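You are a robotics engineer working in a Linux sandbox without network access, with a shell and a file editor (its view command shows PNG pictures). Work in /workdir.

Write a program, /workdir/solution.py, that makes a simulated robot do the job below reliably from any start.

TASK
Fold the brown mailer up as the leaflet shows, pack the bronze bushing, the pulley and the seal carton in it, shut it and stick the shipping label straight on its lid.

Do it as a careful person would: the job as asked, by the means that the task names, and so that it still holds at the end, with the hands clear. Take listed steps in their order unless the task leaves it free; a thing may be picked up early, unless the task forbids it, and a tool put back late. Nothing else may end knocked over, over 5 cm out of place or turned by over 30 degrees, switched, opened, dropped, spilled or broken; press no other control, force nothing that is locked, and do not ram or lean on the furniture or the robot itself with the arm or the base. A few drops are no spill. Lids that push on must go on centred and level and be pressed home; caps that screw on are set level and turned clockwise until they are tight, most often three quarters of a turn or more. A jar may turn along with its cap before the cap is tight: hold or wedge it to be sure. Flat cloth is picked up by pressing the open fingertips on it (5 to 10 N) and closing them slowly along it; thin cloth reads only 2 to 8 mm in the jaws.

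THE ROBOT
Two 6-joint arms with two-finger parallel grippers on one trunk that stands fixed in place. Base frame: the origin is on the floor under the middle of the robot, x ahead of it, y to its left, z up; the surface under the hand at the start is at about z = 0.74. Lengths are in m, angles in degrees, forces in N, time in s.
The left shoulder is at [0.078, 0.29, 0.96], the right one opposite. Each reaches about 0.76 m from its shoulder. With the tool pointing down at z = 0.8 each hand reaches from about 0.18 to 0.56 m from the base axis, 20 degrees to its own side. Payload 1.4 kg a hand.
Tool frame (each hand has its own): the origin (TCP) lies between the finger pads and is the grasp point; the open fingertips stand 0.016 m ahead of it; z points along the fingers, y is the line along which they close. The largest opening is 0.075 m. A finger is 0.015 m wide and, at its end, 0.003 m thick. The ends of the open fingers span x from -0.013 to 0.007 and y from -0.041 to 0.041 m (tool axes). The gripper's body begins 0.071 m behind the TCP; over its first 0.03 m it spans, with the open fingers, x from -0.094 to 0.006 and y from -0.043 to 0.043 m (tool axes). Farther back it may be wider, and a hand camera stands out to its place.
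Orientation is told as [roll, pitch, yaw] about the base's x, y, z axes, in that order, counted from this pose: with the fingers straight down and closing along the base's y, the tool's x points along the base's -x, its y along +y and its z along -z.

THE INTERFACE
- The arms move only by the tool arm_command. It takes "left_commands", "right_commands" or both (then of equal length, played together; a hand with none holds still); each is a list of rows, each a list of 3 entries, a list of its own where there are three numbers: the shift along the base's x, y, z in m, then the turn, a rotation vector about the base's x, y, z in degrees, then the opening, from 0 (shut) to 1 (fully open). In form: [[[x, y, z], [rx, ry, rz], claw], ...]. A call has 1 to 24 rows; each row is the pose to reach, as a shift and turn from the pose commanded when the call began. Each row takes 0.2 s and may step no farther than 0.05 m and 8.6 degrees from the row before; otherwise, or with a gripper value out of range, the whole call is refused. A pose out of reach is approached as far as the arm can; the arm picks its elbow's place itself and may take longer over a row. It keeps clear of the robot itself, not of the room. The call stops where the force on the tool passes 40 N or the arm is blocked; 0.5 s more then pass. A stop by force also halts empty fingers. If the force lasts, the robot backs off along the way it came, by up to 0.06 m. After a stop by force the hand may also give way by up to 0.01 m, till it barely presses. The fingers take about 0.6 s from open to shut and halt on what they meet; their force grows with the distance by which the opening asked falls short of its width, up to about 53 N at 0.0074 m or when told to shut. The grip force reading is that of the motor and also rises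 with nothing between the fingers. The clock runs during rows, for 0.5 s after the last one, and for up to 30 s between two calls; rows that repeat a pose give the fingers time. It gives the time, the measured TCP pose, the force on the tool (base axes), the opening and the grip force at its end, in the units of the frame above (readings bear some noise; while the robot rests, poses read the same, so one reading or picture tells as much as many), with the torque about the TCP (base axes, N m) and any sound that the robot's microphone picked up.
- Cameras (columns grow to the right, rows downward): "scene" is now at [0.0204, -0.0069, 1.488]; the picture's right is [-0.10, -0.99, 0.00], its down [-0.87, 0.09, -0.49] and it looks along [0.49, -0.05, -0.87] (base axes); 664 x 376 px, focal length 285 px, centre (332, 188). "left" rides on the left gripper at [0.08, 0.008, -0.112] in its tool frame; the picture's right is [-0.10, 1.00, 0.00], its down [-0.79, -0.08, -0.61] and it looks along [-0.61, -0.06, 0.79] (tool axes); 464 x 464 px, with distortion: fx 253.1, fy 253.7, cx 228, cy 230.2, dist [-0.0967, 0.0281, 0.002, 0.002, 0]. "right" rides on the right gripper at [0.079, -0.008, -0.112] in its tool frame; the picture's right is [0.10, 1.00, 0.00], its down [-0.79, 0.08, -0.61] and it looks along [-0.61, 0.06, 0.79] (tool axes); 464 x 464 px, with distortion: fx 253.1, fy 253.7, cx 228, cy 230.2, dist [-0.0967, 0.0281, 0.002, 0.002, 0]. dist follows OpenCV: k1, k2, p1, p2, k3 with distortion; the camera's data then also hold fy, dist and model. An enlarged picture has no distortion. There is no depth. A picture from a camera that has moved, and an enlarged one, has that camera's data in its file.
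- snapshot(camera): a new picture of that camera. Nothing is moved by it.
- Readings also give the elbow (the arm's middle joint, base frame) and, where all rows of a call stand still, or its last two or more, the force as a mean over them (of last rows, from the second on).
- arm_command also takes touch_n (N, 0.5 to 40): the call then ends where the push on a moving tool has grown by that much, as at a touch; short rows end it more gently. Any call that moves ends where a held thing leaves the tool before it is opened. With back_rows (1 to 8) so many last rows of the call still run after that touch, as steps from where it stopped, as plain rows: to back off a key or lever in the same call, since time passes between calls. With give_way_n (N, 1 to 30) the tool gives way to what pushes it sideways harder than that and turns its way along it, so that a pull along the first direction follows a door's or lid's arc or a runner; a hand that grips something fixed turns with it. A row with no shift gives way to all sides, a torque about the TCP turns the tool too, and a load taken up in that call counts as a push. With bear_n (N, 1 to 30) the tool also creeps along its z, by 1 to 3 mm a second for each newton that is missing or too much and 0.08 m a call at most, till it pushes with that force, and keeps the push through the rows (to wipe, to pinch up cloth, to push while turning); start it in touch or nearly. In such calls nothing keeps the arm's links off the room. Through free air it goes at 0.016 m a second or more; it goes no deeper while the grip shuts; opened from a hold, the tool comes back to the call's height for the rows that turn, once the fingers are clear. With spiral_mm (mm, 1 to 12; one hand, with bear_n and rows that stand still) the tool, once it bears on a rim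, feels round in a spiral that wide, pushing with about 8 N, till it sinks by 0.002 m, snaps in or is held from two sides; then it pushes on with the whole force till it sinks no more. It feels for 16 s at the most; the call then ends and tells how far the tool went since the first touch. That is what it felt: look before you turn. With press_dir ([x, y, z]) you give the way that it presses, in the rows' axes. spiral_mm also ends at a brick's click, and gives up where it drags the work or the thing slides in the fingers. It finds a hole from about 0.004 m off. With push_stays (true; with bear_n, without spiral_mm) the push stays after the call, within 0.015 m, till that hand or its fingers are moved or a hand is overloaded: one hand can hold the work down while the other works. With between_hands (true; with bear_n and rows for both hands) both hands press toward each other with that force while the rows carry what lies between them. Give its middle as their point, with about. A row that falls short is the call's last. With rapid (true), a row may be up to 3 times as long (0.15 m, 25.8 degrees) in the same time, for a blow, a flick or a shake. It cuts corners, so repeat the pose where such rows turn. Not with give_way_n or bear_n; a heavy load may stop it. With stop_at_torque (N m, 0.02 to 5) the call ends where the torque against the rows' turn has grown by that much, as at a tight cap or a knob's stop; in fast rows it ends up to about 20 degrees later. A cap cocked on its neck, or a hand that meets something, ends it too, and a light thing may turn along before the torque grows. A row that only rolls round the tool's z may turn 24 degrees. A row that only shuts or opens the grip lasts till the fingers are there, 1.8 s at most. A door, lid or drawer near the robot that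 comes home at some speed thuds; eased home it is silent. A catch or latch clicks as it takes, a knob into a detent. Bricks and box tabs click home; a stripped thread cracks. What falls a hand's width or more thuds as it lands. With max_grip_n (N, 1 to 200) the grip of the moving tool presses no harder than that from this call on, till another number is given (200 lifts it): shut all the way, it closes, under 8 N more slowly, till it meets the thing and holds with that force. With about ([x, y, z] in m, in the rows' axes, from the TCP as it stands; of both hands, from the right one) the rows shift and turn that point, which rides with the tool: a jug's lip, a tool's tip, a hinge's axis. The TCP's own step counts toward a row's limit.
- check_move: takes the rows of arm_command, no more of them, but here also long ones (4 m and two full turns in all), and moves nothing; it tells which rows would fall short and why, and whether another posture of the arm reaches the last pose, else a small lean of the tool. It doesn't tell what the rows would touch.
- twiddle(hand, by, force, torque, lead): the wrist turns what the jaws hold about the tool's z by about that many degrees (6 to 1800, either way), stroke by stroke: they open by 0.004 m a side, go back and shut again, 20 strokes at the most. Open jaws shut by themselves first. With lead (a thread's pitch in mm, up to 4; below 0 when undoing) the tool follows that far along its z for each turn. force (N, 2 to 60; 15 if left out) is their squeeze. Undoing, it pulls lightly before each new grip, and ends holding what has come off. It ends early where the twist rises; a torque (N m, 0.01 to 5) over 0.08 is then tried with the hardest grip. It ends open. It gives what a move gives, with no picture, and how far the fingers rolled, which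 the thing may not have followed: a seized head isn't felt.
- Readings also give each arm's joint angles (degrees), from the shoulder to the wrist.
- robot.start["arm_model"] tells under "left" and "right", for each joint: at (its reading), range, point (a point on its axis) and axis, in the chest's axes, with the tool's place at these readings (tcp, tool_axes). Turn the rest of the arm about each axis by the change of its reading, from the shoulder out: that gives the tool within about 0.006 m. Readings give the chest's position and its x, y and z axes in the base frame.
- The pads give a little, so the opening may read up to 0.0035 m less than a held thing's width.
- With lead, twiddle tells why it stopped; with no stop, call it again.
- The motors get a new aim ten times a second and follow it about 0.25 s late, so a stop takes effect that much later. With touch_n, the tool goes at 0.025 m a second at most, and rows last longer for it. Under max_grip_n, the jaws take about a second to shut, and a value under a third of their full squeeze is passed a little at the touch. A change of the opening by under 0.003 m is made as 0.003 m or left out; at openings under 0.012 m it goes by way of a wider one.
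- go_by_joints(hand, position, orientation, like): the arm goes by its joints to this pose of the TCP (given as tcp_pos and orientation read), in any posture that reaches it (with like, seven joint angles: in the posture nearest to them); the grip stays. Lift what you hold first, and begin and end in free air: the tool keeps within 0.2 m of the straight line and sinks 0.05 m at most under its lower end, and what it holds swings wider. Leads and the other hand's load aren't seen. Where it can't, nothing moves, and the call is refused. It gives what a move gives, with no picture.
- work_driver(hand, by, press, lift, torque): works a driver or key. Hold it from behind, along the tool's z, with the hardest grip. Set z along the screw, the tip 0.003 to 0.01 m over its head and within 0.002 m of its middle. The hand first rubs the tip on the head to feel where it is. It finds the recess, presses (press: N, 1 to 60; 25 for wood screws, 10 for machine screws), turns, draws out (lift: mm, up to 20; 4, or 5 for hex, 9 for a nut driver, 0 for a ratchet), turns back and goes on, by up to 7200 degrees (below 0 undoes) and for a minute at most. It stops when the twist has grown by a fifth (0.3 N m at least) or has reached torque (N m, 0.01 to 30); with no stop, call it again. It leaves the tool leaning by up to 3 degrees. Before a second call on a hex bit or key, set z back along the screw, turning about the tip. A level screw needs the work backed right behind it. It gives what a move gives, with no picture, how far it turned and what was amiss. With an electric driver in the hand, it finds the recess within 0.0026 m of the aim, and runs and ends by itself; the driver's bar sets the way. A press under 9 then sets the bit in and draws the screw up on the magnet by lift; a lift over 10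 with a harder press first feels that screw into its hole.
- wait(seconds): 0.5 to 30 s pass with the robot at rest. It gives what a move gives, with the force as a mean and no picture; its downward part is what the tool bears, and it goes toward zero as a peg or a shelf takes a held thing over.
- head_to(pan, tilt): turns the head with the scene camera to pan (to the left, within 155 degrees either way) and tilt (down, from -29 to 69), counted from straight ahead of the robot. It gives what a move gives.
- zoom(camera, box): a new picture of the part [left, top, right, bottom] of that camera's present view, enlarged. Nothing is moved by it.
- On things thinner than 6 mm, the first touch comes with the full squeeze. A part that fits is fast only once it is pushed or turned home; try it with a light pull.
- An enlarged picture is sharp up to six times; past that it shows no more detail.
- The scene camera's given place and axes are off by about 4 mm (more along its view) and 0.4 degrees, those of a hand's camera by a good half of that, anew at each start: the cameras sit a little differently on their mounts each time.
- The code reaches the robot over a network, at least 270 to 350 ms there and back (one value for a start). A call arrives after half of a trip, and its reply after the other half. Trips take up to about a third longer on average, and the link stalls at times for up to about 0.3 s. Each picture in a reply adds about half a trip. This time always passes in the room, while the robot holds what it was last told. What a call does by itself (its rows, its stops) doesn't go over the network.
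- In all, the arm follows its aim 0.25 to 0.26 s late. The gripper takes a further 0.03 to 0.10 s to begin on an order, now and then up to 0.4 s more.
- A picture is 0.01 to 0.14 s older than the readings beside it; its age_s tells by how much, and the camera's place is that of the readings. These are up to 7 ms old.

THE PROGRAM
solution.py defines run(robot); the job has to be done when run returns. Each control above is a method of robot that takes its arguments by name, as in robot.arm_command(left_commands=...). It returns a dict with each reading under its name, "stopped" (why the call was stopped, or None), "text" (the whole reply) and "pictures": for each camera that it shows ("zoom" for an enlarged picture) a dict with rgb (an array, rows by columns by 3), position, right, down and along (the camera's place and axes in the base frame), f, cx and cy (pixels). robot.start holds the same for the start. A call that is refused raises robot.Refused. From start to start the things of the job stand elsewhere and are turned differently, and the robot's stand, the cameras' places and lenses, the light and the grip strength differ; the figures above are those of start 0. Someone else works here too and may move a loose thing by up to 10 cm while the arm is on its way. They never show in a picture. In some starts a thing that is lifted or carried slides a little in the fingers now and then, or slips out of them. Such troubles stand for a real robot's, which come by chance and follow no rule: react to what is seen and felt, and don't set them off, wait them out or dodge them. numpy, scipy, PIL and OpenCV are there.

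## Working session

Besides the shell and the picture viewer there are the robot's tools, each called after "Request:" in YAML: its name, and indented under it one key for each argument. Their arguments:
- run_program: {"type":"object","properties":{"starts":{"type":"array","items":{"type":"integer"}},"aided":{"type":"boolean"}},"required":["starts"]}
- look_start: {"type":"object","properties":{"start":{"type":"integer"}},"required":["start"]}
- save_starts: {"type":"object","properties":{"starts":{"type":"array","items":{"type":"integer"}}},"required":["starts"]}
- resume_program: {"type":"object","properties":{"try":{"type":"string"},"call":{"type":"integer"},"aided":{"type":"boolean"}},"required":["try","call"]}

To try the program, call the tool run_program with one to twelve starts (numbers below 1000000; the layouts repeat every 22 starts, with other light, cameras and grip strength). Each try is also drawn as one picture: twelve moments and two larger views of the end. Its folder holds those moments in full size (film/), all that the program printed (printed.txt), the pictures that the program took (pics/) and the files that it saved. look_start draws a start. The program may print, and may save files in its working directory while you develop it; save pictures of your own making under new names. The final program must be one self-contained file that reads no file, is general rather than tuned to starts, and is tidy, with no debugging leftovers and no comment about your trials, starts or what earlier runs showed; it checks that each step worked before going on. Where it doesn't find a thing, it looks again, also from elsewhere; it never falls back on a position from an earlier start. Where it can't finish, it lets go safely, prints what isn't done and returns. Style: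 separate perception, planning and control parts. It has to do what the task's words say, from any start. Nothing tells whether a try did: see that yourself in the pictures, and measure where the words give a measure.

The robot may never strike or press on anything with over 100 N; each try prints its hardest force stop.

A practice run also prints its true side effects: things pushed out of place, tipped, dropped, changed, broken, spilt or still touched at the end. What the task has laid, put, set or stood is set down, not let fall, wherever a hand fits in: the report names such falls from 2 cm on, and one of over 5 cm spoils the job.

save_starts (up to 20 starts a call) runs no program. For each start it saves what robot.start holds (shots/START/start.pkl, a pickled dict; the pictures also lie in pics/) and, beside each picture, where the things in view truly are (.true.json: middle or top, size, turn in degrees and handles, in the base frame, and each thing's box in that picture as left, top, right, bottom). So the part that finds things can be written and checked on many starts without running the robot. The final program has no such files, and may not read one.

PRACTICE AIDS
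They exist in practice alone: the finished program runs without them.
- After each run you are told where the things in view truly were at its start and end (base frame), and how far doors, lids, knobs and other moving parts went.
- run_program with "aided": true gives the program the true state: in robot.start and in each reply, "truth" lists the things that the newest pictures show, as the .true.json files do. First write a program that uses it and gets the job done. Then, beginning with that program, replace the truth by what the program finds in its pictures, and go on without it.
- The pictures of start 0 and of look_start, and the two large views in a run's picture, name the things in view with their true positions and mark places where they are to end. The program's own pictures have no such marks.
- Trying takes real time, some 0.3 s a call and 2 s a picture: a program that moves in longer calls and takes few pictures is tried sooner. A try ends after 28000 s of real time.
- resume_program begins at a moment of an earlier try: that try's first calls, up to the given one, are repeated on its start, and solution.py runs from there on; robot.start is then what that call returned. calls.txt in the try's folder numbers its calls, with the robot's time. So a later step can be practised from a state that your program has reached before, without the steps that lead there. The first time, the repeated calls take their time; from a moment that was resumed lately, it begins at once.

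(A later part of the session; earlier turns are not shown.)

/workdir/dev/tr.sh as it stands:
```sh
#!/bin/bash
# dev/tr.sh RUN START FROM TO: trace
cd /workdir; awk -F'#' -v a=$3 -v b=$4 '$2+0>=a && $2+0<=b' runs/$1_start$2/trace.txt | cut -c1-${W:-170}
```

```bash
cd /workdir && sed -n 330,631p src/70_steps.py; cat src/66_hands.py
```

```text
        rig.move(side, *over, hold=1, may_slip=3)
        hands.follow(side, level, step=4 * MM)
        return down, out

    def hook_again(self, side):
        _, (above,) = self.held_stroke(side, lambda mailer: astride_touches(self.planner, mailer, side), far_spots(side), 16,
                                       sequel=lambda last: sum(roll_jaws(self.mailer, side, last), []))
        first, *standing = rehook(self.mailer, side, above.axes)
        self.hands.enter(side, [drawn_back(first, 0.05), first])
        self.rig.move(side, *standing, step=6 * MM, hold=1, may_slip=3)
        _, _, down, out = roll_jaws(self.mailer, side, above)
        return down[1:], out

    def latch(self, hand, clicked):
        """Squeeze the foot of a doubled side wall, then take it higher up and push it down, till it clicks."""
        rig, hands, arm = self.rig, self.hands, self.rig.arms[hand]

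        def sink(forces):
            for force in forces:
                if not clicked() and arm.pose()[0][2] > TABLE_Z + 0.011:
                    rig.move(hand, Aim(np.r_[arm.aim().tip[:2], arm.pose()[0][2] - 4 * MM], push=-force * UP), step=4 * MM, hold=1, may_slip=3)

        sink((6, 10))
        hands.grip(hand, 25)
        for force in (11, 15, 18):
            hands.relax(hand)
            if clicked():
                return
            hands.open(hand, 0.02)
            rig.move(hand, Aim(np.r_[arm.pose()[0][:2], TABLE_Z + 0.026]), step=6 * MM, hold=1, may_slip=3)
            hands.grip(hand, force)
            sink((force + 3, force + 8, min(force + 13, 27)))
        hands.relax(hand)

    def hold_front_wall(self, hand, others):
        planned = self.mailer
        aim = plan_wall_hold(self.planner, planned, hand, others)
        self.hands.hover(hand, aim)
        self.confirm(planned)
        self.hands.holder = hand
        self.rig.approach(hand, aim._replace(push=NO_PUSH))
        self.hands.grip(hand, 30)
        self.rig.move(hand, Aim(push=aim.push), hold=1)
        self.eyes.glance()

    def fold_lid_flaps(self):
        self.fold("tuck flap", 60, self.twist, "left", plan_tuck, {"tuck flap": 71, "lid": -30})
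        for side in HANDS:
            self.fold(side + " lid wing", 82, self.fold_wing, side)

    def twist(self, hand, plan, rest):
        """Take a flap of the lid in the jaws and bend it over while the other hand holds the box."""
        self.shift_to(stand_for_lid(self.belief), 0.02)
        rig, planner, holder = self.rig, self.planner, other(hand)
        self.hold_front_wall(holder, planner.swept(hand, plan(planner, self.mailer, hand, holder_room(planner, self.mailer, holder))))
        coming, first, *bend, last = plan(planner, self.mailer, hand, None)
        self.hands.enter(hand, [coming._replace(width=0.04), first._replace(width=0.04)])
        self.belief.expect(rest)
        self.hands.grip(hand, 25)
        bend = [aim._replace(width=None) for aim in bend]
        rig.move(hand, *bend, spin=7, hold=5)
        rig.move(hand, *bend[-2:-4:-1], last._replace(width=None), spin=7, hold=1)
        self.hands.release(hand, 0.03)
        self.hands.release(holder)

    def fold_wing(self, side):
        planner, holder, wing = self.planner, other(side), side + " lid wing"
        self.fold(wing, 28, self.twist, side, plan_wing, {wing: 41, "lid": None})
        self.shift_to(stand_for_lid(self.belief), 0.02)
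        phases = planner.stroke(side, wing_touches(self.mailer, side), holder_room(planner, self.mailer, holder))
        self.hold_front_wall(holder, planner.swept(side, sum(phases, [])))
        entry, fold = planner.stroke(side, wing_touches(self.mailer, side))
        self.hands.enter(side, entry)
        self.belief.expect({wing: 93, "lid": -35, "tuck flap": None})
        self.hands.follow(side, fold, stride=2, limit=0.008)
        self.hands.retrace(side, fold[-9:])
        self.hands.release(holder)

    # ---------------------------------------------------------------------- the parts

    def is_aside(self, name, zone):
        """Whether a part is out of the way and can be taken with a nearly upright hand."""
        place = self.belief.things[name].place
        return room_from(zone, place) > 0.045 and np.hypot(*(place - CHAINS["left"].base)[:2]) < 0.55

    def set_aside(self, name, zone):
        self.eyes.find(name)
        self.carry(name, parking_places(self.belief, zone, name)[:3], 0.03, 0.035)
        self.hands.retire()
        self.eyes.find(name)

    def pack(self):
        for name in PARTS:
            self.achieve(f"packing the {name}", lambda: is_inside(self.mailer, self.belief.things[name]), self.pack_part, name)
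        for name in PARTS:
            self.eyes.find(name)
            self.achieve(f"getting the {name} off the wall", lambda: not self.way_from_flaps(name).any(), self.slide_part, name)

    def way_from_flaps(self, name):
        return way_from_flaps(self.mailer, name, self.belief.things[name])

    def pack_part(self, name):
        if not is_inside(self.mailer, self.eyes.find(name)):
            self.shift_to(stand_for_lid(self.belief), 0.025)
            self.carry(name, slots_for(self.belief, name), 0.004, 0.1)
            self.hands.retire()
            self.eyes.find(name)

    def slide_part(self, name):
        self.planner.target, way = name, self.way_from_flaps(name)
        hand = "right" if way[0] < 0 else "left"
        entry, draw = self.planner.stroke(hand, sliding_touches(self.mailer, self.belief.things[name], way))
        self.hands.enter(hand, entry)
        self.rig.move(hand, *draw, step=3 * MM, hold=2)
        self.hands.press_to(hand, draw[-1], unit(self.mailer.way(*way)))
        self.hands.let_go(hand)
        self.hands.retire()
        self.eyes.find(name)

    def carry(self, name, places, opening, height):
        """Take a part with the left hand and set it down at one of some places, coming down from a height."""
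        rig, hands, arm = self.rig, self.hands, self.rig.arms["left"]
        self.planner.target, planned, sighting = name, self.mailer, self.belief.things[name]
        take, put, width = plan_carry(self.planner, name, places, opening)
        hands.travel("left", drawn_back(take, 0.08)._replace(width=JAW_SPAN), hold=3)
        near = self.confirm_thing("left", name)
        steepness = np.interp(-take.axes[2, 2], [cos(36), cos(12)], [0, 0.8])  # a low view tells little of the distance
        take = take._replace(tip=take.tip + steepness * (near.place - sighting.place), width=JAW_SPAN)
        rig.approach("left", raised(take, 0.012))
        rig.move("left", raised(take, -3 * MM)._replace(push=-2 * UP), step=4 * MM, hold=2)
        rig.move("left", Aim(arm.pose()[0] + MM * UP))
        if abs(hands.grip("left", 10 if name == CARTON else 200) - width) > 9 * MM:
            raise Failure(f"the {name} is not square in the grip")
        try:
            rig.move("left", Aim(take.tip + 0.01 * UP), Aim(take.tip + 0.035 * UP), step=10 * MM, hold=1)
            if abs(arm.width - width) > 5 * MM:
                raise Failure(f"the {name} is not square in the grip")
            hands.travel("left", above(put, height))
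            if height > 0.05:
                self.confirm(planned)
            self.set_down(put, height, width)
        except Failure:
            if "left" in hands.gripping and arm.width > width - 0.01:
                hands.back_out("left")
                hands.travel("left", above(take, 0.035))
                self.set_down(take, 0.035, width)
            raise
        self.belief.things[name] = sighting._replace(place=min(places, key=lambda place: np.linalg.norm(place - put.tip)))

    def set_down(self, aim, height, width):
        rig = self.rig
        rig.approach("left", above(aim, 0.6 * height))
        if rig.arms["left"].width < width - 0.01:
            raise Failure("the part has slipped out")
        rig.move("left", Aim(aim.tip + 0.01 * UP), hold=1)
        rig.move("left", Aim(aim.tip), step=4 * MM, hold=1, may_slip=1)
        self.hands.open("left", rig.arms["left"].width + (0.009 if height > 0.05 else 0.025))
        rig.move("left", above(aim, max(height, 0.05)))

    # ---------------------------------------------------------------------- the lid and the label

    def shut(self):
        self.fold_lid_flaps()
        self.achieve("the lid", self.is_shut, self.shut_lid, tries=6)

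    def is_shut(self):
        return self.mailer.angles["lid"] > 86

    def shut_lid(self):
        if self.mailer.angles["lid"] > 58:
            self.press_lid()
        else:
            self.swing_lid_down()

    def swing_lid_down(self):
        rig, hands, planned = self.rig, self.hands, self.mailer
        hand, (coming, *aims) = plan_shut(self.planner, planned)
        backer, backed = other(hand), planned.angles["lid"] >= 20  # a lid that has been bent over before gives the hand no counter-push
        if backed:
            entry, = self.planner.stroke(backer, backing_touches(planned, backer), self.planner.swept(hand, aims))
            hands.travel(backer, entry[0])
        hands.travel(hand, coming)
        self.confirm(planned)
        if backed:
            hands.holder = backer
            rig.move(backer, *entry[1:-1])
            rig.approach(backer, entry[-1])
        rig.approach(hand, drawn_back(aims[0], 0.012)._replace(push=NO_PUSH))
        self.belief.expect({"lid": 78, "tuck flap": 100})
        hands.follow(hand, aims, limit=0.015, step=8 * MM)
        rig.wait(1)
        hands.let_go(hand)
        if backed:
            hands.retrace(backer, entry[-2:])

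    def press_lid(self, hand="left"):
        planned = self.mailer
        entry, push = self.planner.stroke(hand, press_touches(planned))
        self.hands.travel(hand, entry[0])
        self.confirm(planned)
        self.rig.approach(hand, entry[-1])
        self.hands.follow(hand, push, limit=0.006, step=5 * MM)
        self.rig.wait(2)
        self.belief.expect({"lid": 88})
        self.hands.let_go(hand)

    def label(self):
        self.achieve("turning the box for the label", self.suits_label, self.swivel)
        self.achieve("taking the label", lambda: self.label_grip is not None, self.take_label)
        self.achieve("laying the label", lambda: self.label_grip is None, self.lay_label)
        self.achieve("pressing the label on", lambda: self.label_pressed, self.dab_label)
        self.achieve("the lid", self.is_shut, self.shut_lid)
        goal = label_place(self.mailer)
        label = self.eyes.spot(LABEL, goal.place)
        if label.quality < 0.5 or abs(sin(label.yaw - goal.yaw)) > sin(6) or np.linalg.norm(label.place - goal.place) > 0.015:
            raise Failure("the label is not straight on the lid")

    def suits_label(self):
        """Whether the wrist can both take the label as the feeder offers it and lay it on the box as that stands."""
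        return plan_label(self.planner, self.mailer)[0] < plan_label(self.planner, swivelled(self.mailer, 25))[0] + 8

    def swivel(self):
        planned, goal = self.mailer, swivelled(self.mailer, 25)
        entry, push = self.planner.stroke("right", swivel_touches(planned, 25))
        self.hands.travel("right", entry[0])
        self.confirm(planned)
        self.belief.expect_place(0.015, 8, goal.origin[:2], goal.yaw)
        self.rig.move("right", *entry[1:])
        self.rig.move("right", *push, step=8 * MM, hold=2)
        self.hands.withdraw("right", goal.way(0, -0.015, 0.06))

    def take_label(self):
        """Grip a corner that stands out of the feeder and peel the label off its liner from the side."""
        rig, hands = self.rig, self.hands
        label = self.eyes.find(LABEL)
        cost, (before, take, shut, rolled, *lifts), grip = plan_label(self.planner, self.mailer)
        require_room("right", cost)
        self.planner.target = LABEL
        hands.travel("right", raised(before, 0.03), hold=3)
        self.confirm_thing("right", LABEL)
        rig.move("right", before, hold=2)
        rig.approach("right", take)
        rig.move("right", shut._replace(width=0.012), hold=1)
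        hands.grip("right", 40)
        rig.move("right", rolled, spin=3, hold=2)
        hands.follow("right", lifts, step=6 * MM, blocked=0.012)
        hands.keeping = "right"
        try:
            hands.retire()
        except Failure:
            hands.recover()
        if self.eyes.spot(LABEL, label.place, 0.03).quality > 0.6:
            hands.keeping = None
            raise Failure("the label has stayed in its feeder")
        self.label_grip = grip

    def lay_label(self):
        """Lay the label down from its far edge, hold it there and slip the fingers off."""
        rig, hands = self.rig, self.hands
        hands.travel("right", raised(laying(self.mailer, *self.label_grip)[0], 0.05))
        self.eyes.glance()
        mailer = self.mailer
        aims = laying(mailer, *self.label_grip)
        leaving = slipping_off(mailer, aims[-1])
        press = self.planner.hold("left", [mailer.at(LABEL_X + x, 22, LID_TOP) for x in (-20, -10, 0)], 6, [mailer],
                                  self.planner.swept("right", aims[-1:] + leaving))
        rig.approach("right", raised(aims[0], 8 * MM))
        hands.keeping = self.label_grip = None
        for aim in aims:
            rig.move("right", aim, step=4 * MM, hold=2, may_slip=1)
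        hands.hover("left", press)
        hands.hold_down("left", press, 6)
        rig.move("right", Aim(aims[-1].tip + 4 * MM * UP), may_slip=1)
        hands.open("right", 0.012)
        rig.move("right", *leaving, step=6 * MM, hold=1)
        hands.let_go("left")
        hands.travel("left", rest_aim("left"))

    def dab_label(self):
        planned = self.mailer
        aims = dabs(self.planner, planned)
        self.hands.hover("left", aims[0])
        self.confirm(planned)
        for aim in aims:
            self.rig.move("left", raised(aim, 0.012))
            self.rig.move("left", aim, Aim(push=-5 * UP), Aim(push=-5 * UP), Aim(push=-5 * UP), Aim(), raised(aim, 0.012), step=6 * MM)
        self.label_pressed = True
        self.hands.let_go("left")


def run(robot):
    job = Job(robot)
    steps = job.steps()
    for number, (_, step) in enumerate(steps):
        try:
            step()
        except Failure as trouble:
            job.hands.keeping = None
            job.hands.recover()
            print(f"Stopped: {trouble}. Not done: {', '.join(name for name, _ in steps[number:])}.")
            return
    print("The mailer is folded, packed, shut and labelled.")


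# ======================================================================================
# Control: what the hands do
# ======================================================================================


class Hands:
    def __init__(self, rig, planner):
        self.rig, self.planner, self.arms = rig, planner, rig.arms
        self.gripping = set()
        self.holder = None  # the hand that holds the work still
        self.keeping = None  # a hand that must not let go, come what may

    def travel(self, hand, aim, hold=0):
        self.rig.swing({hand: self.planner.route(hand, aim, hand in self.gripping)}, hold)

    def retire(self):
        """Take both hands out of the picture, the one that held the work last."""
        for hand in sorted(HANDS, key=lambda hand: hand == self.holder):
            if np.linalg.norm(self.arms[hand].aim().tip - rest_aim(hand).tip) > 0.03:
                self.travel(hand, rest_aim(hand))
            if self.arms[hand].adrift:
                self.rig.resync(hand)
        self.holder = None

    def enter(self, hand, aims):
        """Travel to the first aim and go on through the others to the last, which is next to the card."""
        self.travel(hand, aims[0])
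        if len(aims) > 2:
            self.rig.move(hand, *aims[1:-1])
        self.rig.approach(hand, aims[-1])

    def follow(self, hand, aims, stride=1, limit=0.02, step=10 * MM, blocked=np.inf):
        """Go through aims, taking out after every few what the soft arm has lagged. Returns the last correction."""
        offset = NO_PUSH
        for start in range(0, len(aims), stride):
            part = aims[start:start + stride]
            self.rig.move(hand, *[aim._replace(tip=aim.tip + offset) for aim in part], step=step, hold=1, may_slip=3)
            lag = part[-1].tip - self.arms[hand].pose()[0]
            if np.linalg.norm(lag) > blocked:
                raise Failure(f"the {hand} hand is held up")
            offset = offset + 0.7 * lag
            offset = offset * min(1, limit / max(np.linalg.norm(offset), 1e-9))
        return offset

    def press_to(self, hand, aim, way):
        """Push on along a way till the fingertips have got as far as an aim."""
        beyond = 0.0
        for _ in range(4):
            lag = (aim.tip - self.arms[hand].pose()[0]) @ way
            if lag < 1.5 * MM or beyond > 0.02:
                return
            beyond += lag
            self.rig.move(hand, aim._replace(tip=aim.tip + beyond * way), step=4 * MM, hold=2)

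    def retrace(self, hand, aims, away=None):
        """Go back through aims without pushing, then away, by default along the tool."""
        aims = [aim._replace(push=NO_PUSH) for aim in aims[::-1]]
        self.rig.move(hand, *aims, step=12 * MM, hold=1)
        self.withdraw(hand, -0.06 * aims[-1].axes[:, 2] if away is None else away)

    def withdraw(self, hand, way, *first):
        """After some first aims, go as much of a way as the arm's reach allows."""
        aim = self.arms[hand].aim()
        shares = [share for share in (1, 0.8, 0.6, 0.4, 0.2) if self.arms[hand].joints_for(aim.tip + share * way, aim.axes) is not None]
        self.rig.move(hand, *first, Aim(aim.tip + max(shares, default=0) * way))

    def hover(self, hand, aim):
        self.travel(hand, clear_of(aim))

    def hold_down(self, hand, aim, force):
        self.holder = hand
        self.rig.move(hand, raised(aim, 7 * MM), hold=1)
        self.rig.move(hand, aim, Aim(push=-force * UP), step=4 * MM, hold=1)

    def relax(self, hand):
        """Stop pushing, and stay where the fingertips have got to."""
        self.rig.move(hand, Aim(self.arms[hand].pose()[0]), hold=2, may_slip=3)

    def ease(self, hand):
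        """Take the sideways strain out of a hand that presses on something, so that it drags nothing as it leaves."""
        arm = self.arms[hand]
        aim = arm.aim()
        tip, axes = arm.pose()
        return [Aim(tip, axes, None, aim.push), Aim(tip, axes, None, aim.push), Aim(), Aim(tip + 8 * MM * UP)]

    def let_go(self, hand):
        aim = self.arms[hand].aim()
        self.withdraw(hand, clear_of(aim).tip - aim.tip, *self.ease(hand))

    def grip(self, hand, force, width=0.0, push=NO_PUSH):
        """Shut the fingers with a force. Returns their opening."""
        self.gripping.add(hand)
        self.rig.move(hand, Aim(width=width, push=push), hold=8, max_grip_n=force)
        return self.arms[hand].width

    def open(self, hand, width, push=NO_PUSH):
        self.rig.move(hand, Aim(width=width, push=push), hold=2, may_slip=1, max_grip_n=200)
        self.gripping.discard(hand)

    def release(self, hand, width=0.04):
        """Stop pushing, open the fingers and draw them back."""
        self.relax(hand)
        self.open(hand, width)
        self.withdraw(hand, -0.06 * self.arms[hand].aim().axes[:, 2])

    def back_out(self, hand):
        """Get a hand clear of the work from wherever it has come to be."""
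        aim = Aim(*self.arms[hand].pose())
        if aim.tip[2] < TABLE_Z + 0.2:
            for goal in (raised(drawn_back(aim, 0.06), 0.015), raised(aim, 0.05)):
                with contextlib.suppress(Failure):
                    self.rig.move(hand, aim, goal, hold=1)
                    return

    def recover(self):
        """Let go and bring both arms to rest after a move has gone wrong."""
        order = sorted(HANDS, key=lambda hand: hand == self.holder)
        for hand in order:
            if hand in self.gripping and hand != self.keeping:
                with contextlib.suppress(Failure):
                    self.open(hand, min(self.arms[hand].width + 0.015, JAW_SPAN))
            self.back_out(hand)
        for hand in order:
            for _ in range(3):
                try:
                    self.travel(hand, rest_aim(hand), hold=2)
                    self.rig.resync(hand)
                    break
                except Failure:
                    self.back_out(hand)
```

```bash
cd /workdir && cat dev/wrap.py | head -120; cat dev/lg.sh; dev/lg.sh 110 24 | head -60
```

```text
# ---------------------------------------------------------------- development wrapper
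import pickle, time, traceback, builtins
np.set_printoptions(suppress=True, precision=1, linewidth=220)
_log = open('log.txt', 'w')
def log(*a): builtins.print('  ' * Dev.depth + ' '.join(map(str, a)), file=_log, flush=True)
def print(*a): log('!!', *a)
SHORT = lambda k: ''.join(w[0] for w in k.replace('brown mailer ', '').replace('lid wing','Wing').replace('wall top','Top').replace('outer wall','Outer').replace('inner wall','Inner').split())
class Dev:
    n = 0; truth = {}; now = {}; marks = {}; views = []; job = None; last = None; npic = 0; depth = 0; step = 0; shown = {}; trace = True; keep = True
_trace = open('trace.txt', 'w')
class Proxy:
    def __init__(s, robot): s._r = robot; s.start = robot.start; s.Refused = robot.Refused; s.note(robot.start)
    def note(s, r):
        Dev.last = r
        for t in r.get('truth') or []:
            Dev.truth[t['name']] = t
            if 'now' in t: Dev.now[t['name'].replace('brown mailer ', '')] = t['now']
    def __getattr__(s, name):
        def call(**kw):
            try: r = getattr(s._r, name)(**kw)
            except s.Refused as e: log('#%d REFUSED' % Dev.n, str(e)[:200]); raise
            Dev.n += 1; s.note(r)
            ex = {k: v for k, v in r.items() if not k.startswith(('left_', 'right_', 'chest', 'head', 'truth', 'pict', 'text', 'time', 'left joints', 'right joints', 'stopped in', 'stops so far')) and v is not None and v != ''}
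            if ex: log('#%d EXTRA' % Dev.n, str(ex)[:260])
            return r
        return call
def viewdata(v, rgb=True): return (v.name, {k: x for k, x in v.picture.items() if rgb or k != 'rgb'}, v.joints, v.widths)
def plain(b):
    d = dict(b.__dict__); d['colours'] = {k: tuple(v) for k, v in d['colours'].items()}; d['things'] = {k: tuple(v) for k, v in d['things'].items()}
    t = d['table']; d['table'] = t and (t.front, t.back, (t.bare > .9)); return d
def unplain(b, d):
    b.__dict__.update(d); b.colours = {k: Colours(*v) for k, v in d['colours'].items()}; b.things = {k: Sighting(*v) for k, v in d['things'].items()}
    if d['table']: b.table = Table.__new__(Table); b.table.front, b.table.back, b.table.bare = d['table']
    return b
def snapshot_state(job):
    ov = job.eyes.overview
    import zlib
    return zlib.compress(pickle.dumps(dict(n=Dev.n, step=Dev.step, truth=Dev.truth, belief=plain(job.belief), rows={h: tuple(a.row) for h, a in job.rig.arms.items()},
        reads={h: (a.joints, a.width) for h, a in job.rig.arms.items()}, overview=ov and viewdata(ov, False), label=job.label_grip, gripping=job.hands.gripping)))
def restore_state(job, blob):
    import zlib
    d = pickle.loads(zlib.decompress(blob)); Dev.n = d['n']; Dev.step = d['step']; Dev.truth = {**d['truth'], **Dev.truth}; unplain(job.belief, d['belief']); job.label_grip = d['label']; job.hands.gripping = d['gripping']
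    for h, a in job.rig.arms.items(): a.row = Row(*d['rows'][h]); a.joints, a.width = d['reads'][h]
    if d['overview']:
        n, p, j, w = d['overview']; job.eyes.overview = View(n, dict(p, rgb=np.zeros((376, 664, 3), np.uint8)), j, w)
def mark(): Dev.marks[str(Dev.n)] = snapshot_state(Dev.job)
def changed():
    c = {SHORT(k): round(v) for k, v in sorted(Dev.now.items()) if abs(v - Dev.shown.get(k, 0)) > 2.5}
    Dev.shown.update({k: v for k, v in Dev.now.items() if SHORT(k) in c}); return ' '.join('%s=%d' % kv for kv in c.items())
def where():
    m = Dev.truth.get('brown mailer'); return '(%.0f,%.0f,%.0f%s)' % (m['centre'][0] * 1e3, m['centre'][1] * 1e3, m['yaw'], ' tilt %s' % m['tilt'] if m['tilt'] else '') if m else ''
def wrapped(cls, name, after, before=None):
    f = getattr(cls, name)
    def g(s, *a, **k):
        t = time.time(); x = before and before(s, *a, **k)
        r = f(s, *a, **k); after(s, r, a, time.time() - t); return r
    setattr(cls, name, g)
_play = Rig.play
def play(s, rows, hold=0, may_slip=0, **o):
    try: return _play(s, rows, hold, may_slip, **o)
    finally:
        M = Dev.job.mailer; out = []
        for h in rows:
            a = s.arms[h]; p = a.pose()[0]; f = lambda v: '[%.0f %.0f %.0f]' % tuple(v)
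            out.append('%s %s lag%s F%s w%.0f' % (h[0], f(M.axes.T @ (p - M.origin) * 1e3), f(M.axes.T @ (a.aim().tip - p) * 1e3), f(M.axes.T @ a.force), a.width * 1e3))
        last = getattr(Dev, 'traced', {}); c = {k: v for k, v in Dev.now.items() if abs(v - last.get(k, 0)) > 1.5}; Dev.traced = {**last, **c}
        w = where(); builtins.print('#%d' % Dev.n, ' | '.join(out), w if w != getattr(Dev, 'w', '') else '', ' '.join('%s=%.0f' % (SHORT(k), v) for k, v in sorted(c.items())), file=_trace, flush=True); Dev.w = w
Rig.play = play
def _view(s, v, a, t):
    Dev.npic += 1
    if Dev.keep:
        n, p, j, w = viewdata(v); Dev.views.append(dict(view=(n, dict(p, rgb=cv2.imencode('.png', p['rgb'])[1]), j, w), n=Dev.n, prior=pickle.dumps(dict(plain(Dev.job.belief), table=None)), truth=Dev.last.get('truth'), now=dict(Dev.now)))
wrapped(Rig, 'view', _view)
def _look(tag):
    def after(s, r, a, t):
        M = s.belief.mailer(); m = Dev.truth.get('brown mailer')
        err = ' '.join('%s%+.0f' % (SHORT(k), M.angles[k] - v) for k, v in sorted(Dev.now.items()) if k in M.angles and abs(M.angles[k] - v) > 5) if tag == 'look' else ''
        log('#%d %s p%d %.0fs' % (Dev.n, tag, Dev.npic - 1, t), where(), 'd(%.0f,%.0f,%.0f)' % (*(M.origin[:2] - m['centre'][:2]) * 1e3, wrap(M.yaw - m['yaw'])) if m else '(%.0f,%.0f,%.0f) %s' % (*M.origin[:2] * 1e3, M.yaw, {SHORT(k): round(v) for k, v in M.angles.items() if k in s.belief.springy}), changed() if tag == 'look' else '', 'ERR ' + err if err else '')
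    return after
wrapped(Eyes, 'look', _look('look')); wrapped(Eyes, 'glance', _look('glance'))
def _thing(name, r, tag):
    t = Dev.truth.get(name)
    log('#%d %s %s p%d' % (Dev.n, tag, name, Dev.npic - 1), 'NONE' if r is None else '(%.0f,%.0f,%.0f) q%.2f' % (*r.place[:2] * 1e3, r.yaw, r.quality), 'true (%.0f,%.0f,%.0f,%.0f) tilt %s' % (*np.array(t['centre']) * 1e3, t['yaw'], t['tilt']) if t else '')
wrapped(Eyes, 'spot', lambda s, r, a, t: _thing(a[0], r, 'spot')); wrapped(Eyes, 'sight_from', lambda s, r, a, t: _thing(a[1], r, 'hand'))
wrapped(Eyes, 'calibrate_with', lambda s, r, a, t: r is None and log('#%d calibration view unfit' % Dev.n))
wrapped(Eyes, 'find_flat_blank', lambda s, r, a, t: log('table %.3f %.3f' % (s.belief.table.front, s.belief.table.back), where()))
_room = require_room
def require_room(hand, cost, *a):
    if cost > getattr(Dev, 'tell', 15): log('cost', hand, '%.0f' % cost, inspect_name())
    _room(hand, cost, *a)
_best = best_option
def best_option(options):
    hand, plan = _best(options); a = plan if isinstance(plan, (Pinch, Carry)) else None
    M = Dev.job.mailer; cost = min(o[0] for o in options)
    if isinstance(plan, Pinch): log('pinch', hand, np.round((plan.hinge - M.origin) @ M.axes * 1e3)[:2], 'z', np.round(plan.axes[:, 2] @ M.axes, 2).tolist(), 'tilt', plan.tilt, 'cost %.1f' % cost)
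    elif isinstance(plan, Carry): log('carry lean %.0f cost %.1f' % (np.degrees(np.arccos(-plan.take.axes[2, 2])), cost))
    else: log('plan', hand, 'z', np.round(plan[0].axes[:, 2] @ M.axes, 2).tolist(), 'x', np.round(plan[0].axes[:, 0] @ M.axes, 1).tolist(), 'cost %.1f' % cost)
    return hand, plan
_pl = plan_label
def plan_label(p, m):
    r = _pl(p, m); log('label at yaw %.0f' % m.yaw, [int(v) for v in r[2]], 'take lean %.0f' % np.degrees(np.arccos(-r[1][0].axes[2, 2])), 'cost %.1f' % r[0]); return r
_carry = plan_carry
def plan_carry(*a):
    c = _carry(*a); M = Dev.job.mailer
    log('carry take lean %.0f put tilt %.0f z' % (np.degrees(np.arccos(-c.take.axes[2, 2])), np.degrees(np.arccos(min(c.put.axes[2] @ c.take.axes[2], 1)))), np.round(c.put.axes[:, 2] @ M.axes, 2).tolist(), 'x', np.round(c.put.axes[:, 0] @ M.axes, 1).tolist()); return c
def inspect_name(): return '<'.join(f.name for f in traceback.extract_stack()[-3:-5:-1])
_achieve = Job.achieve
def achieve(s, goal, done, action, *arguments, **k):
    def act(*a):
        mark()
        log('#%d > %s' % (Dev.n, goal)); builtins.print('>', goal, file=_trace); Dev.depth += 1
        try: action(*a)
        finally: Dev.depth -= 1
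    _achieve(s, goal, done, act, *arguments, **k)
Job.achieve = achieve
def run(robot):
    if 'left_tcp_pos' not in robot.start: robot.start.update({k: v for k, v in pickle.load(open('/workdir/shots/0/start.pkl', 'rb')).items() if k != 'truth'})
    job = Dev.job = Job(Proxy(robot)); t = time.time()
#!/bin/bash
# dev/lg.sh RUN START [FROM] [TO]: condensed log
cd /workdir; grep -v "stops so far': [^,]*}$\|stops so far': '[^']*'}$" runs/$1_start$2/log.txt | awk -v a=${3:-0} -v b=${4:-9999} '{ if (match($0,/#[0-9]+/)) n=substr($0,RSTART+1,RLENGTH-1)+0; if (n>=a && n<=b) print }' | grep -v "glance p[0-9]* [0-9]*s ([-0-9,]*) d([-0-9]*,[-0-9]*,-*[01]) *$\|spot .* q0\.[789]\|hand .* q0\.[789]\|carry lean\|plan left z .-*0.0, -*0.0" | cut -c1-${W:-200}
#0 == finding the mailer, the parts and the label (0 s)
table 0.365 0.865 (478,126,-74)
#53 look p24 5s (478,126,-74) d(-2,-4,-0)  
#53 == laying out the blank (106 s)
#53 > setting the seal carton aside
  carry take lean 28 put tilt 4 z [-0.52, 0.03, -0.85] x [0.9, 0.0, -0.5]
#77 look p29 3s (478,126,-74) d(-2,-3,-0)  
#77 > setting the bronze bushing aside
  carry take lean 0 put tilt 0 z [0.0, 0.0, -1.0] x [-1.0, 0.3, 0.0]
#100 look p33 1s (478,126,-74) d(-2,-4,-0)  
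#100 > dragging the blank
#115 look p36 1s (442,57,-60) d(-3,-3,-0)  
#115 == folding the front and back walls (226 s)
#115 > the tuck flap
  pinch left [ -0. 214.] z [0.64, 0.0, -0.77] tilt 52 cost 6.2
  #123 EXTRA {'stopped': 'stopped in row 13 (left hand): the arm was blocked (hand on something outside); the commanded pose is now the measured one'}
!! Trouble with the tuck flap: stopped in row 13 (left hand): the arm was blocked (hand on something outside); the commanded pose is now the measured one
#133 look p39 3s (395,73,-59) d(-2,-3,-0) tf=7 
#133 > the tuck flap
  pinch left [-30. 214.] z [0.34, 0.0, -0.94] tilt 52 cost 3.3
#145 look p41 1s (385,71,-59) d(-3,-3,-1) tf=30 
#145 > the front wall
  cost left 47 best_option<best_option
  pinch left [ 40. -52.] z [0.34, 0.0, -0.94] tilt 52 cost 47.1
  #150 EXTRA {'heard': 'thud, thud'}
!! Trouble with the front wall: a finger has slid over the flap
#161 look p45 5s (281,-307,103) d(-202,244,-159)  ERR fw+20
#161 > the back wall
  #161 > dragging the blank
    cost right inf plan_drag<drag
  !! Trouble with dragging the blank: the right hand has no room for its work
  #170 look p48 5s (281,-307,103) d(-200,244,-160)  ERR fw+20
  #170 > dragging the blank
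    cost right inf plan_drag<drag
  !! Trouble with dragging the blank: the right hand has no room for its work
  #179 look p51 5s (281,-307,103) d(-200,244,-159)  ERR fw+20
  #179 > dragging the blank
    cost right inf plan_drag<drag
  !! Trouble with dragging the blank: the right hand has no room for its work
  #188 look p54 5s (281,-307,103) d(-199,243,-160)  ERR fw+20
  #188 > dragging the blank
    cost right inf plan_drag<drag
  !! Trouble with dragging the blank: the right hand has no room for its work
  #197 look p57 5s (281,-307,103) d(-200,244,-160)  ERR fw+20
  #197 > dragging the blank
    cost right inf plan_drag<drag
  !! Trouble with dragging the blank: the right hand has no room for its work
  #206 look p60 6s (281,-307,103) d(-200,244,-160)  ERR fw+20
  #206 > dragging the blank
    cost right inf plan_drag<drag
  !! Trouble with dragging the blank: the right hand has no room for its work
  #215 look p63 7s (281,-307,103) d(-198,245,-161)  ERR fw+20
  #215 > dragging the blank
    cost right inf plan_drag<drag
  !! Trouble with dragging the blank: the right hand has no room for its work
  #224 look p66 5s (281,-307,103) d(-200,243,-160)  ERR fw+20
  #224 > dragging the blank
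    cost right inf plan_drag<drag
  !! Trouble with dragging the blank: the right hand has no room for its work
  #233 look p69 5s (281,-307,103) d(-200,244,-160)  ERR fw+20
```

```bash
cd /workdir && for r in runs/109_start* runs/110_start*; do echo -n "$(basename $r) $(grep -m1 '^table' $r/log.txt | cut -c7-17) "; awk '/> the tuck flap/{f=1} /> the back wall/{if(f)exit} f' $r/log.txt | grep "pinch\|Trouble\|look" | sed 's/.*pinch \(.\)[a-z]* \[\(.*\)\] z \[\([^,]*\),.*tilt \(..\) cost/\1(\2) z\3 t\4 c/; s/.*look p[0-9]* [0-9]*s \(([^)]*)\) d([^)]*)/->\1/; s/!! Trouble with [^:]*: \(.\{18\}\).*/!!\1/' | tr -s ' \n' ' ' | cut -c1-260; echo; done; dev/tr.sh 110 24 115 135
```

```text
109_start1 0.315 0.790 l(-30. 214.) z0.34 t52 c 3.5 ->(383,50,-63) tf=24 l( 40. -52.) z0.17 t52 c 2.4 ->(397,47,-61) fw=27 

109_start10 0.315 0.755 l( -0. 214.) z0.5 t52 c 4.7 ->(392,50,-63) tf=23 l( 40. -52.) z0.34 t52 c 2.6 ->(404,50,-62) fw=26 

109_start11 0.270 0.725 l(-30. 214.) z0.34 t52 c 3.2 ->(385,46,-62) tf=24 l(-40. -52.) z0.17 t52 c 2.4 ->(392,49,-61) fw=20 

109_start12 0.225 0.680 l(-30. 214.) z0.34 t52 c 3.3 ->(383,55,-62) l(-30. 214.) z0.34 t52 c 3.3 ->(373,54,-62) tf=23 l(-40. -52.) z0.17 t52 c 2.4 !!stopped in row 4 ( ->(373,54,-62) fw=24 

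109_start15 0.310 0.810 
109_start16 0.270 0.705 l(-30. 214.) z0.34 t52 c 3.3 ->(382,53,-62) tf=23 l(-40. -52.) z0.17 t52 c 2.4 ->(389,56,-62) fw=26 

109_start18 0.315 0.770 l( 0. 214.) z0.5 t52 c 4.2 ->(394,56,-60) l( 0. 214.) z0.5 t52 c 4.2 ->(386,59,-61) tf=25 l( 40. -52.) z0.34 t52 c 2.7 ->(390,58,-60) fw=27 

109_start19 0.270 0.780 l(-30. 214.) z0.34 t52 c 3.2 ->(376,55,-63) tf=25 l(-40. -52.) z0.17 t52 c 2.6 ->(379,56,-64) fw=26 

109_start21 0.225 0.725 l( 0. 214.) z0.34 t52 c 3.3 ->(382,44,-60) tf=22 l(-40. -52.) z0.17 t52 c 2.2 !!the finger missed ->(382,44,-60) l(-40. -52.) z0.17 t52 c 2.2 !!the finger missed ->(381,43,-60) l(-40. -52.) z0.17 t52 c 2.2 !!the finger missed ->(381,43,-60) 

109_start3 0.225 0.690 l( -0. 214.) z0.34 t52 c 3.4 ->(387,47,-59) tf=23 l(-40. -52.) z0.17 t52 c 2.3 ->(384,46,-59) fw=23 

109_start4 0.230 0.705 
109_start6 0.265 0.745 l(-30. 214.) z0.34 t52 c 3.1 ->(384,52,-60) tf=24 l(-40. -52.) z0.17 t52 c 2.5 ->(388,54,-60) fw=26 

110_start15 0.310 0.810 l(-30. 214.) z0.34 t52 c 3.3 ->(390,51,-60) tf=24 l( 40. -52.) z0.34 t52 c 2.7 ->(398,53,-60) fw=26 

110_start21 0.225 0.720 l( 0. 214.) z0.34 t52 c 3.3 !!a finger has slid ->(394,46,-60) l( 0. 214.) z0.34 t52 c 3.4 ->(389,44,-60) l( -0. 214.) z0.34 t52 c 3.3 ->(386,42,-60) l( 0. 214.) z0.34 t52 c 3.3 ->(379,40,-60) l(-30. 214.) z0.17 t52 c 2.5 ->(371,41,-61) 

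110_start22 0.265 0.740 l( -0. 214.) z0.5 t52 c 4.6 !!stopped in row 13 ->(400,49,-61) tf=23 l(-40. -52.) z0.17 t52 c 2.5 ->(407,52,-60) fw=24 

110_start24 0.365 0.865 l( -0. 214.) z0.64 t52 c 6.2 !!stopped in row 13 ->(395,73,-59) tf=7 l(-30. 214.) z0.34 t52 c 3.3 ->(385,71,-59) tf=30 l( 40. -52.) z0.34 t52 c 47.1 !!a finger has slid ->(281,-307,103) ERR fw+20 

110_start29 0.270 0.765 l(-30. 214.) z0.34 t52 c 3.2 ->(385,54,-60) tf=24 l( 40. -52.) z0.17 t52 c 2.3 ->(392,56,-59) fw=24 

110_start31 0.265 0.755 l(-30. 214.) z0.34 t52 c 3.7 !!a finger has slid ->(401,50,-64) l(-30. 214.) z0.34 t52 c 3.8 !!a finger has slid ->(404,50,-64) l(-30. 214.) z0.34 t52 c 3.8 ->(400,49,-64) l(-30. 214.) z0.34 t52 c 3.8 ->(393,45,-64) tf=24 l(-40. -52.) z0.17 t52 c 2.3 !!stopped

110_start32 0.315 0.760 l(-30. 214.) z0.34 t52 c 3.8 ->(391,52,-63) tf=14 l( 40. -52.) z0.34 t52 c 2.6 ->(399,57,-62) fw=25 

110_start35 0.200 0.760 
110_start36 0.310 0.795 l(-30. 214.) z0.34 t52 c 3.2 ->(380,43,-62) tf=24 l( 40. -52.) z0.34 t52 c 2.7 ->(389,41,-62) fw=31 

110_start39 0.270 0.745 l(-30. 214.) z0.34 t52 c 3.2 ->(377,52,-61) tf=25 l(-40. -52.) z0.17 t52 c 2.5 !!stopped in row 12 ->(380,53,-61) fw=26 

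110_start4 0.230 0.705 l( 0. 214.) z0.34 t52 c 3.7 !!a finger has slid ->(396,111,-63) l( 0. 214.) z0.34 t52 c 3.8 !!a finger has slid ->(397,111,-63) l( 0. 214.) z0.34 t52 c 3.8 !!a finger has slid ->(398,112,-63) l( -0. 214.) z0.34 t52 c 3.8 !!a finger has slid ->(401,111,-63) l(-

110_start42 0.320 0.735 l(-30. 214.) z0.34 t52 c 3.2 ->(384,49,-60) tf=23 l( 40. -52.) z0.34 t52 c 2.6 ->(392,52,-59) fw=26 

#116 l [-30 241 34] lag[1 4 4] F[-2 -7 1] w75  
#118 l [-2 242 5] lag[2 1 2] F[-4 -6 2] w72  
#119 l [2 245 7] lag[-2 -2 -1] F[-0 -1 1] w72  
#120 l [1 243 5] lag[-1 -0 2] F[1 4 3] w72  
#121 l [0 245 2] lag[-0 -2 -1] F[-2 -4 26] w72  
#122 l [1 248 3] lag[-1 -5 -2] F[-0 1 25] w58 (449,61,-60) 
#123 l [-3 220 11] lag[0 0 0] F[-2 -2 3] w20 (444,61,-59) tf=7
#124 l [1 225 18] lag[-4 -5 -6] F[-2 -2 4] w34 (447,59,-59) 
#125 l [-43 188 45] lag[4 2 17] F[2 1 -3] w35 (395,73,-59) 
#126 l [-480 61 204] lag[4 6 16] F[1 0 -1] w0  
#129 r [391 -431 220] lag[-0 1 -0] F[-2 0 -1] w0  
#134 l [-46 241 43] lag[1 3 2] F[-3 -6 -0] w75  
```

```bash
cd /workdir && dev/lg.sh 110 32 | awk '/packing the parts/{f=1} f' | head -40; grep -n "> the lid" runs/110_start32/trace.txt | head -2; awk '/> the lid$/{f=1} f' runs/110_start32/trace.txt | head -45; sed -n '/^def shutting/,/^def press_touches/p' src/64_folds.py
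```

```text
#678 == packing the parts (2200 s)
#678 > packing the seal carton
  carry take lean 0 put tilt 16 z [0.26, 0.07, -0.96] x [-1.0, -0.0, -0.3]
#706 look p109 3s (418,33,-91) d(-3,-1,0)  ERR l-5 tf+6
#706 > packing the pulley
  carry take lean 0 put tilt 22 z [-0.2, 0.33, -0.92] x [0.8, -0.5, -0.3]
#731 look p114 2s (416,32,-92) d(-4,-1,0)  ERR l-8 tf+9
#731 > packing the bronze bushing
  carry take lean 0 put tilt 6 z [0.07, 0.09, -0.99] x [-1.0, -0.0, -0.1]
#753 look p119 2s (416,32,-92) d(-3,-0,0) tf=68 ERR l-11 tf+12
#756 == shutting the lid (2384 s)
#756 > the lid
  plan left z [0.5, 0.15, -0.85] x [-0.9, 0.1, -0.5] cost 5.6
  #768 EXTRA {'heard': 'thud, thud'}
#786 look p126 17s (218,12,-108 tilt 8) d(651,86,16) l=-30 ERR lW-19 rW-70 tf+38
#786 > the lid
  cost left inf best_option<best_option
!! Trouble with the lid: the left hand has no room for its work
#795 look p129 20s (219,12,-108 tilt 8) d(647,82,15)  ERR lW-16 l+6 rW-71 tf+42
#795 > the lid
  cost left inf best_option<best_option
!! Trouble with the lid: the left hand has no room for its work
#804 look p132 20s (219,12,-108 tilt 8) d(648,84,15)  ERR lW-12 l+6 rW-71 tf+42
#804 > the lid
  cost left inf best_option<best_option
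!! Trouble with the lid: the left hand has no room for its work
#813 look p135 20s (220,12,-109 tilt 8) d(645,84,16)  ERR lW-12 l+6 rW-79 tf+41
#813 > the lid
  cost left inf best_option<best_option
!! Trouble with the lid: the left hand has no room for its work
#822 look p138 20s (220,12,-109 tilt 8) d(647,84,15)  ERR lW-14 l+7 rW-78 tf+41
#822 > the lid
  cost left inf best_option<best_option
!! Trouble with the lid: the left hand has no room for its work
#831 look p141 19s (220,12,-109 tilt 8) d(647,84,16)  ERR lW-14 l+9 rW-81 tf+37
FAILED the lid did not come right
calls 831 real 2719 s
609:> the lid
634:> the lid
> the lid
#757 l [-21 133 192] lag[1 1 1] F[-2 -8 -2] w58  
#759 l [-13 136 179] lag[2 0 3] F[-2 -4 -0] w58  
#760 l [-7 139 164] lag[3 -0 4] F[-1 -3 -0] w58  
#761 l [-2 139 166] lag[-2 -1 3] F[-1 -2 0] w58  
#762 l [2 142 159] lag[0 -2 -0] F[-2 -0 1] w58  
#763 l [0 84 175] lag[2 -6 2] F[2 5 2] w58 (398,34,-91) bw=91 l=-14
#764 l [1 50 173] lag[3 -9 -1] F[2 4 1] w58 (364,35,-92) 
#765 l [2 38 174] lag[3 -25 -20] F[-1 6 7] w58 (364,34,-92) l=-7
#766 l [8 41 172] lag[-4 -50 -46] F[-3 4 12] w57 (360,29,-93) l=-12
#767 l [6 -9 113] lag[-4 -16 -6] F[-0 -1 0] w51 (306,23,-92 tilt 31) l=-30 tf=70
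#768 l [-7 -50 101] lag[8 12 7] F[1 4 -1] w64 (217,12,-107 tilt 8) 
#769 l [2 -30 104] lag[6 12 10] F[1 4 -0] w56  
#770 l [2 -20 102] lag[6 9 12] F[1 4 -0] w53  
#771 l [-0 -15 102] lag[8 6 12] F[1 2 -1] w47  
#772 l [2 -9 104] lag[8 -0 10] F[1 4 -1] w43 (218,12,-107 tilt 8) 
#773 l [1 -18 92] lag[9 2 13] F[2 2 -1] w40  
#774 l [1 -20 86] lag[10 1 13] F[1 3 -0] w40  
#775 l [3 -26 81] lag[9 4 12] F[-1 1 1] w40  
#776 l [3 -50 77] lag[9 20 16] F[-3 -3 0] w53  
#777 l [-3 -52 66] lag[12 23 19] F[-1 -3 0] w56  
#778 l [-3 -53 55] lag[12 23 20] F[-0 0 0] w56  
#779 l [-10 -60 39] lag[19 29 30] F[-0 1 1] w56  
#781 l [-15 -39 129] lag[-1 -1 2] F[-0 1 -2] w56  
#783 l [-460 -168 216] lag[-0 -1 3] F[-0 -0 -2] w0 (218,12,-108 tilt 8) 
> the lid
#787 l [-382 -622 217] lag[0 -0 3] F[0 1 -2] w0 (219,12,-108 tilt 8) 
#790 r [619 -590 225] lag[-1 0 -5] F[0 -1 -1] w0  
> the lid
#796 l [-374 -625 218] lag[-1 -0 2] F[-1 1 0] w0  
#799 r [623 -577 220] lag[1 1 0] F[1 -0 2] w0  
> the lid
#805 l [-370 -628 219] lag[-0 -0 1] F[-2 2 -0] w0 (220,12,-109 tilt 8) 
#808 r [627 -574 220] lag[1 1 0] F[-1 -2 -2] w0  
> the lid
#814 l [-368 -628 219] lag[-0 0 1] F[-0 2 -0] w0  
#817 r [629 -571 220] lag[1 0 0] F[-1 -2 -1] w0  
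> the lid
#823 l [-361 -632 219] lag[-0 -0 1] F[-2 2 0] w0  
#826 r [637 -565 220] lag[0 0 -0] F[-1 -2 -1] w0  
def shutting(mailer):
    """The stages of shutting the lid: its shape, the places of the front and the rear fingertip, and their push.

    The front finger draws the lid over by its tuck flap, takes that afresh near its end and folds it till it has passed
    behind the front wall; then it lets go, and the rear finger presses the lid down.
    """
    lid, tuck, stages = mailer.angles["lid"], mailer.angles["tuck flap"], []

    def add(lid, tuck, down_flap, off_flap, tuck_force, lid_force):
        shape = mailer.folded({"lid": lid, "tuck flap": tuck})
        front, rear = shape.on_panel("tuck flap", 0, 214.2 + down_flap, -1.4 - off_flap), shape.on_panel("lid", 0, 179, -1.4)
        if lid < 30:
            slope = np.interp(lid, [0, 30], [10, 0])
            rear = front + 0.058 * mailer.way(0, cos(slope), sin(slope))
        elif lid > 70:
            front = rear - 0.058 * mailer.way(0, cos(12), sin(12))
        stages.append((shape, front, rear, tuck_force * shape.face("tuck flap") + lid_force * shape.face("lid")))

    if lid < 20:
        add(lid, tuck, 24, 0, 0, 0)
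        for angle, more, down_flap, force in ((-12, 0, 24, 0.3), (5, 3, 26, 0.5), (18, 8, 30, 1), (29, 12, 34, 1.5)):
            if angle > lid + 8:
                add(angle, tuck + more, down_flap, 0, force, 0)
        add(40, tuck + 10, 34, 0, 0.5, 1)
    landing, spring = max(lid, 46), np.interp(lid, [0, 45], [2, 0])
    add(landing, tuck, 38, 9, 0, spring)
    for share in (0, 1 / 3, 2 / 3, 1):
        add(landing + share * (48 - landing), tuck + 4 + share * (108 - tuck), 38, 0, 2.8 * share, spring)
    for stage in ((54, 117, 38, 0, 3, 2.5), (60, 117, 38, 0, 3, 3), (66, 113, 35, 0, 2.5, 3), (68, 105, 30, 13, 0, 3),
                  (76, 100, 0, 0, 0, 4), (84, 95, 0, 0, 0, 5), (90, 90, 0, 0, 0, 8)):
        add(*stage)
    return stages


def plan_shut(planner, mailer):
    """The hand and the aims that swing the lid down while they steer the tuck flap in behind the front wall."""
    stages, ways = shutting(mailer), list(itertools.product((-1, 1), (-30, -20, -10, 0, 10, 20, 30)))
    sequences = [[astride(mailer, front, rear, *way, push) for _, front, rear, push in stages] for way in ways]
    sequences = [[drawn_back(aims[0], 0.04)._replace(push=NO_PUSH), *aims] for aims in sequences]
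    loose = [[aim._replace(tip=aim.tip + 4 * MM * UP, width=aim.width + 4 * MM, push=NO_PUSH) for aim in aims] for aims in sequences]
    options = []
    for hand in HANDS:
        cost, number = planner.choose(hand, loose, [[stage[0]] for stage in stages[:1] + stages], planner.idle(other(hand)),
                                      np.array([(lean / 30) ** 2 for _, lean in ways]))
        options.append((cost, hand, sequences[number]))
    return best_option(options)


def backing_touches(mailer, hand):
    """Entry of a fingertip that stands behind the back wall, so that the box cannot slide away."""
    return [coming_to(Touch(mailer.at(SIGN[hand] * 25, BOTTOM_Y + 5, 35), [mailer], mailer.way(0, -1, 0)))]


def press_touches(mailer):
```

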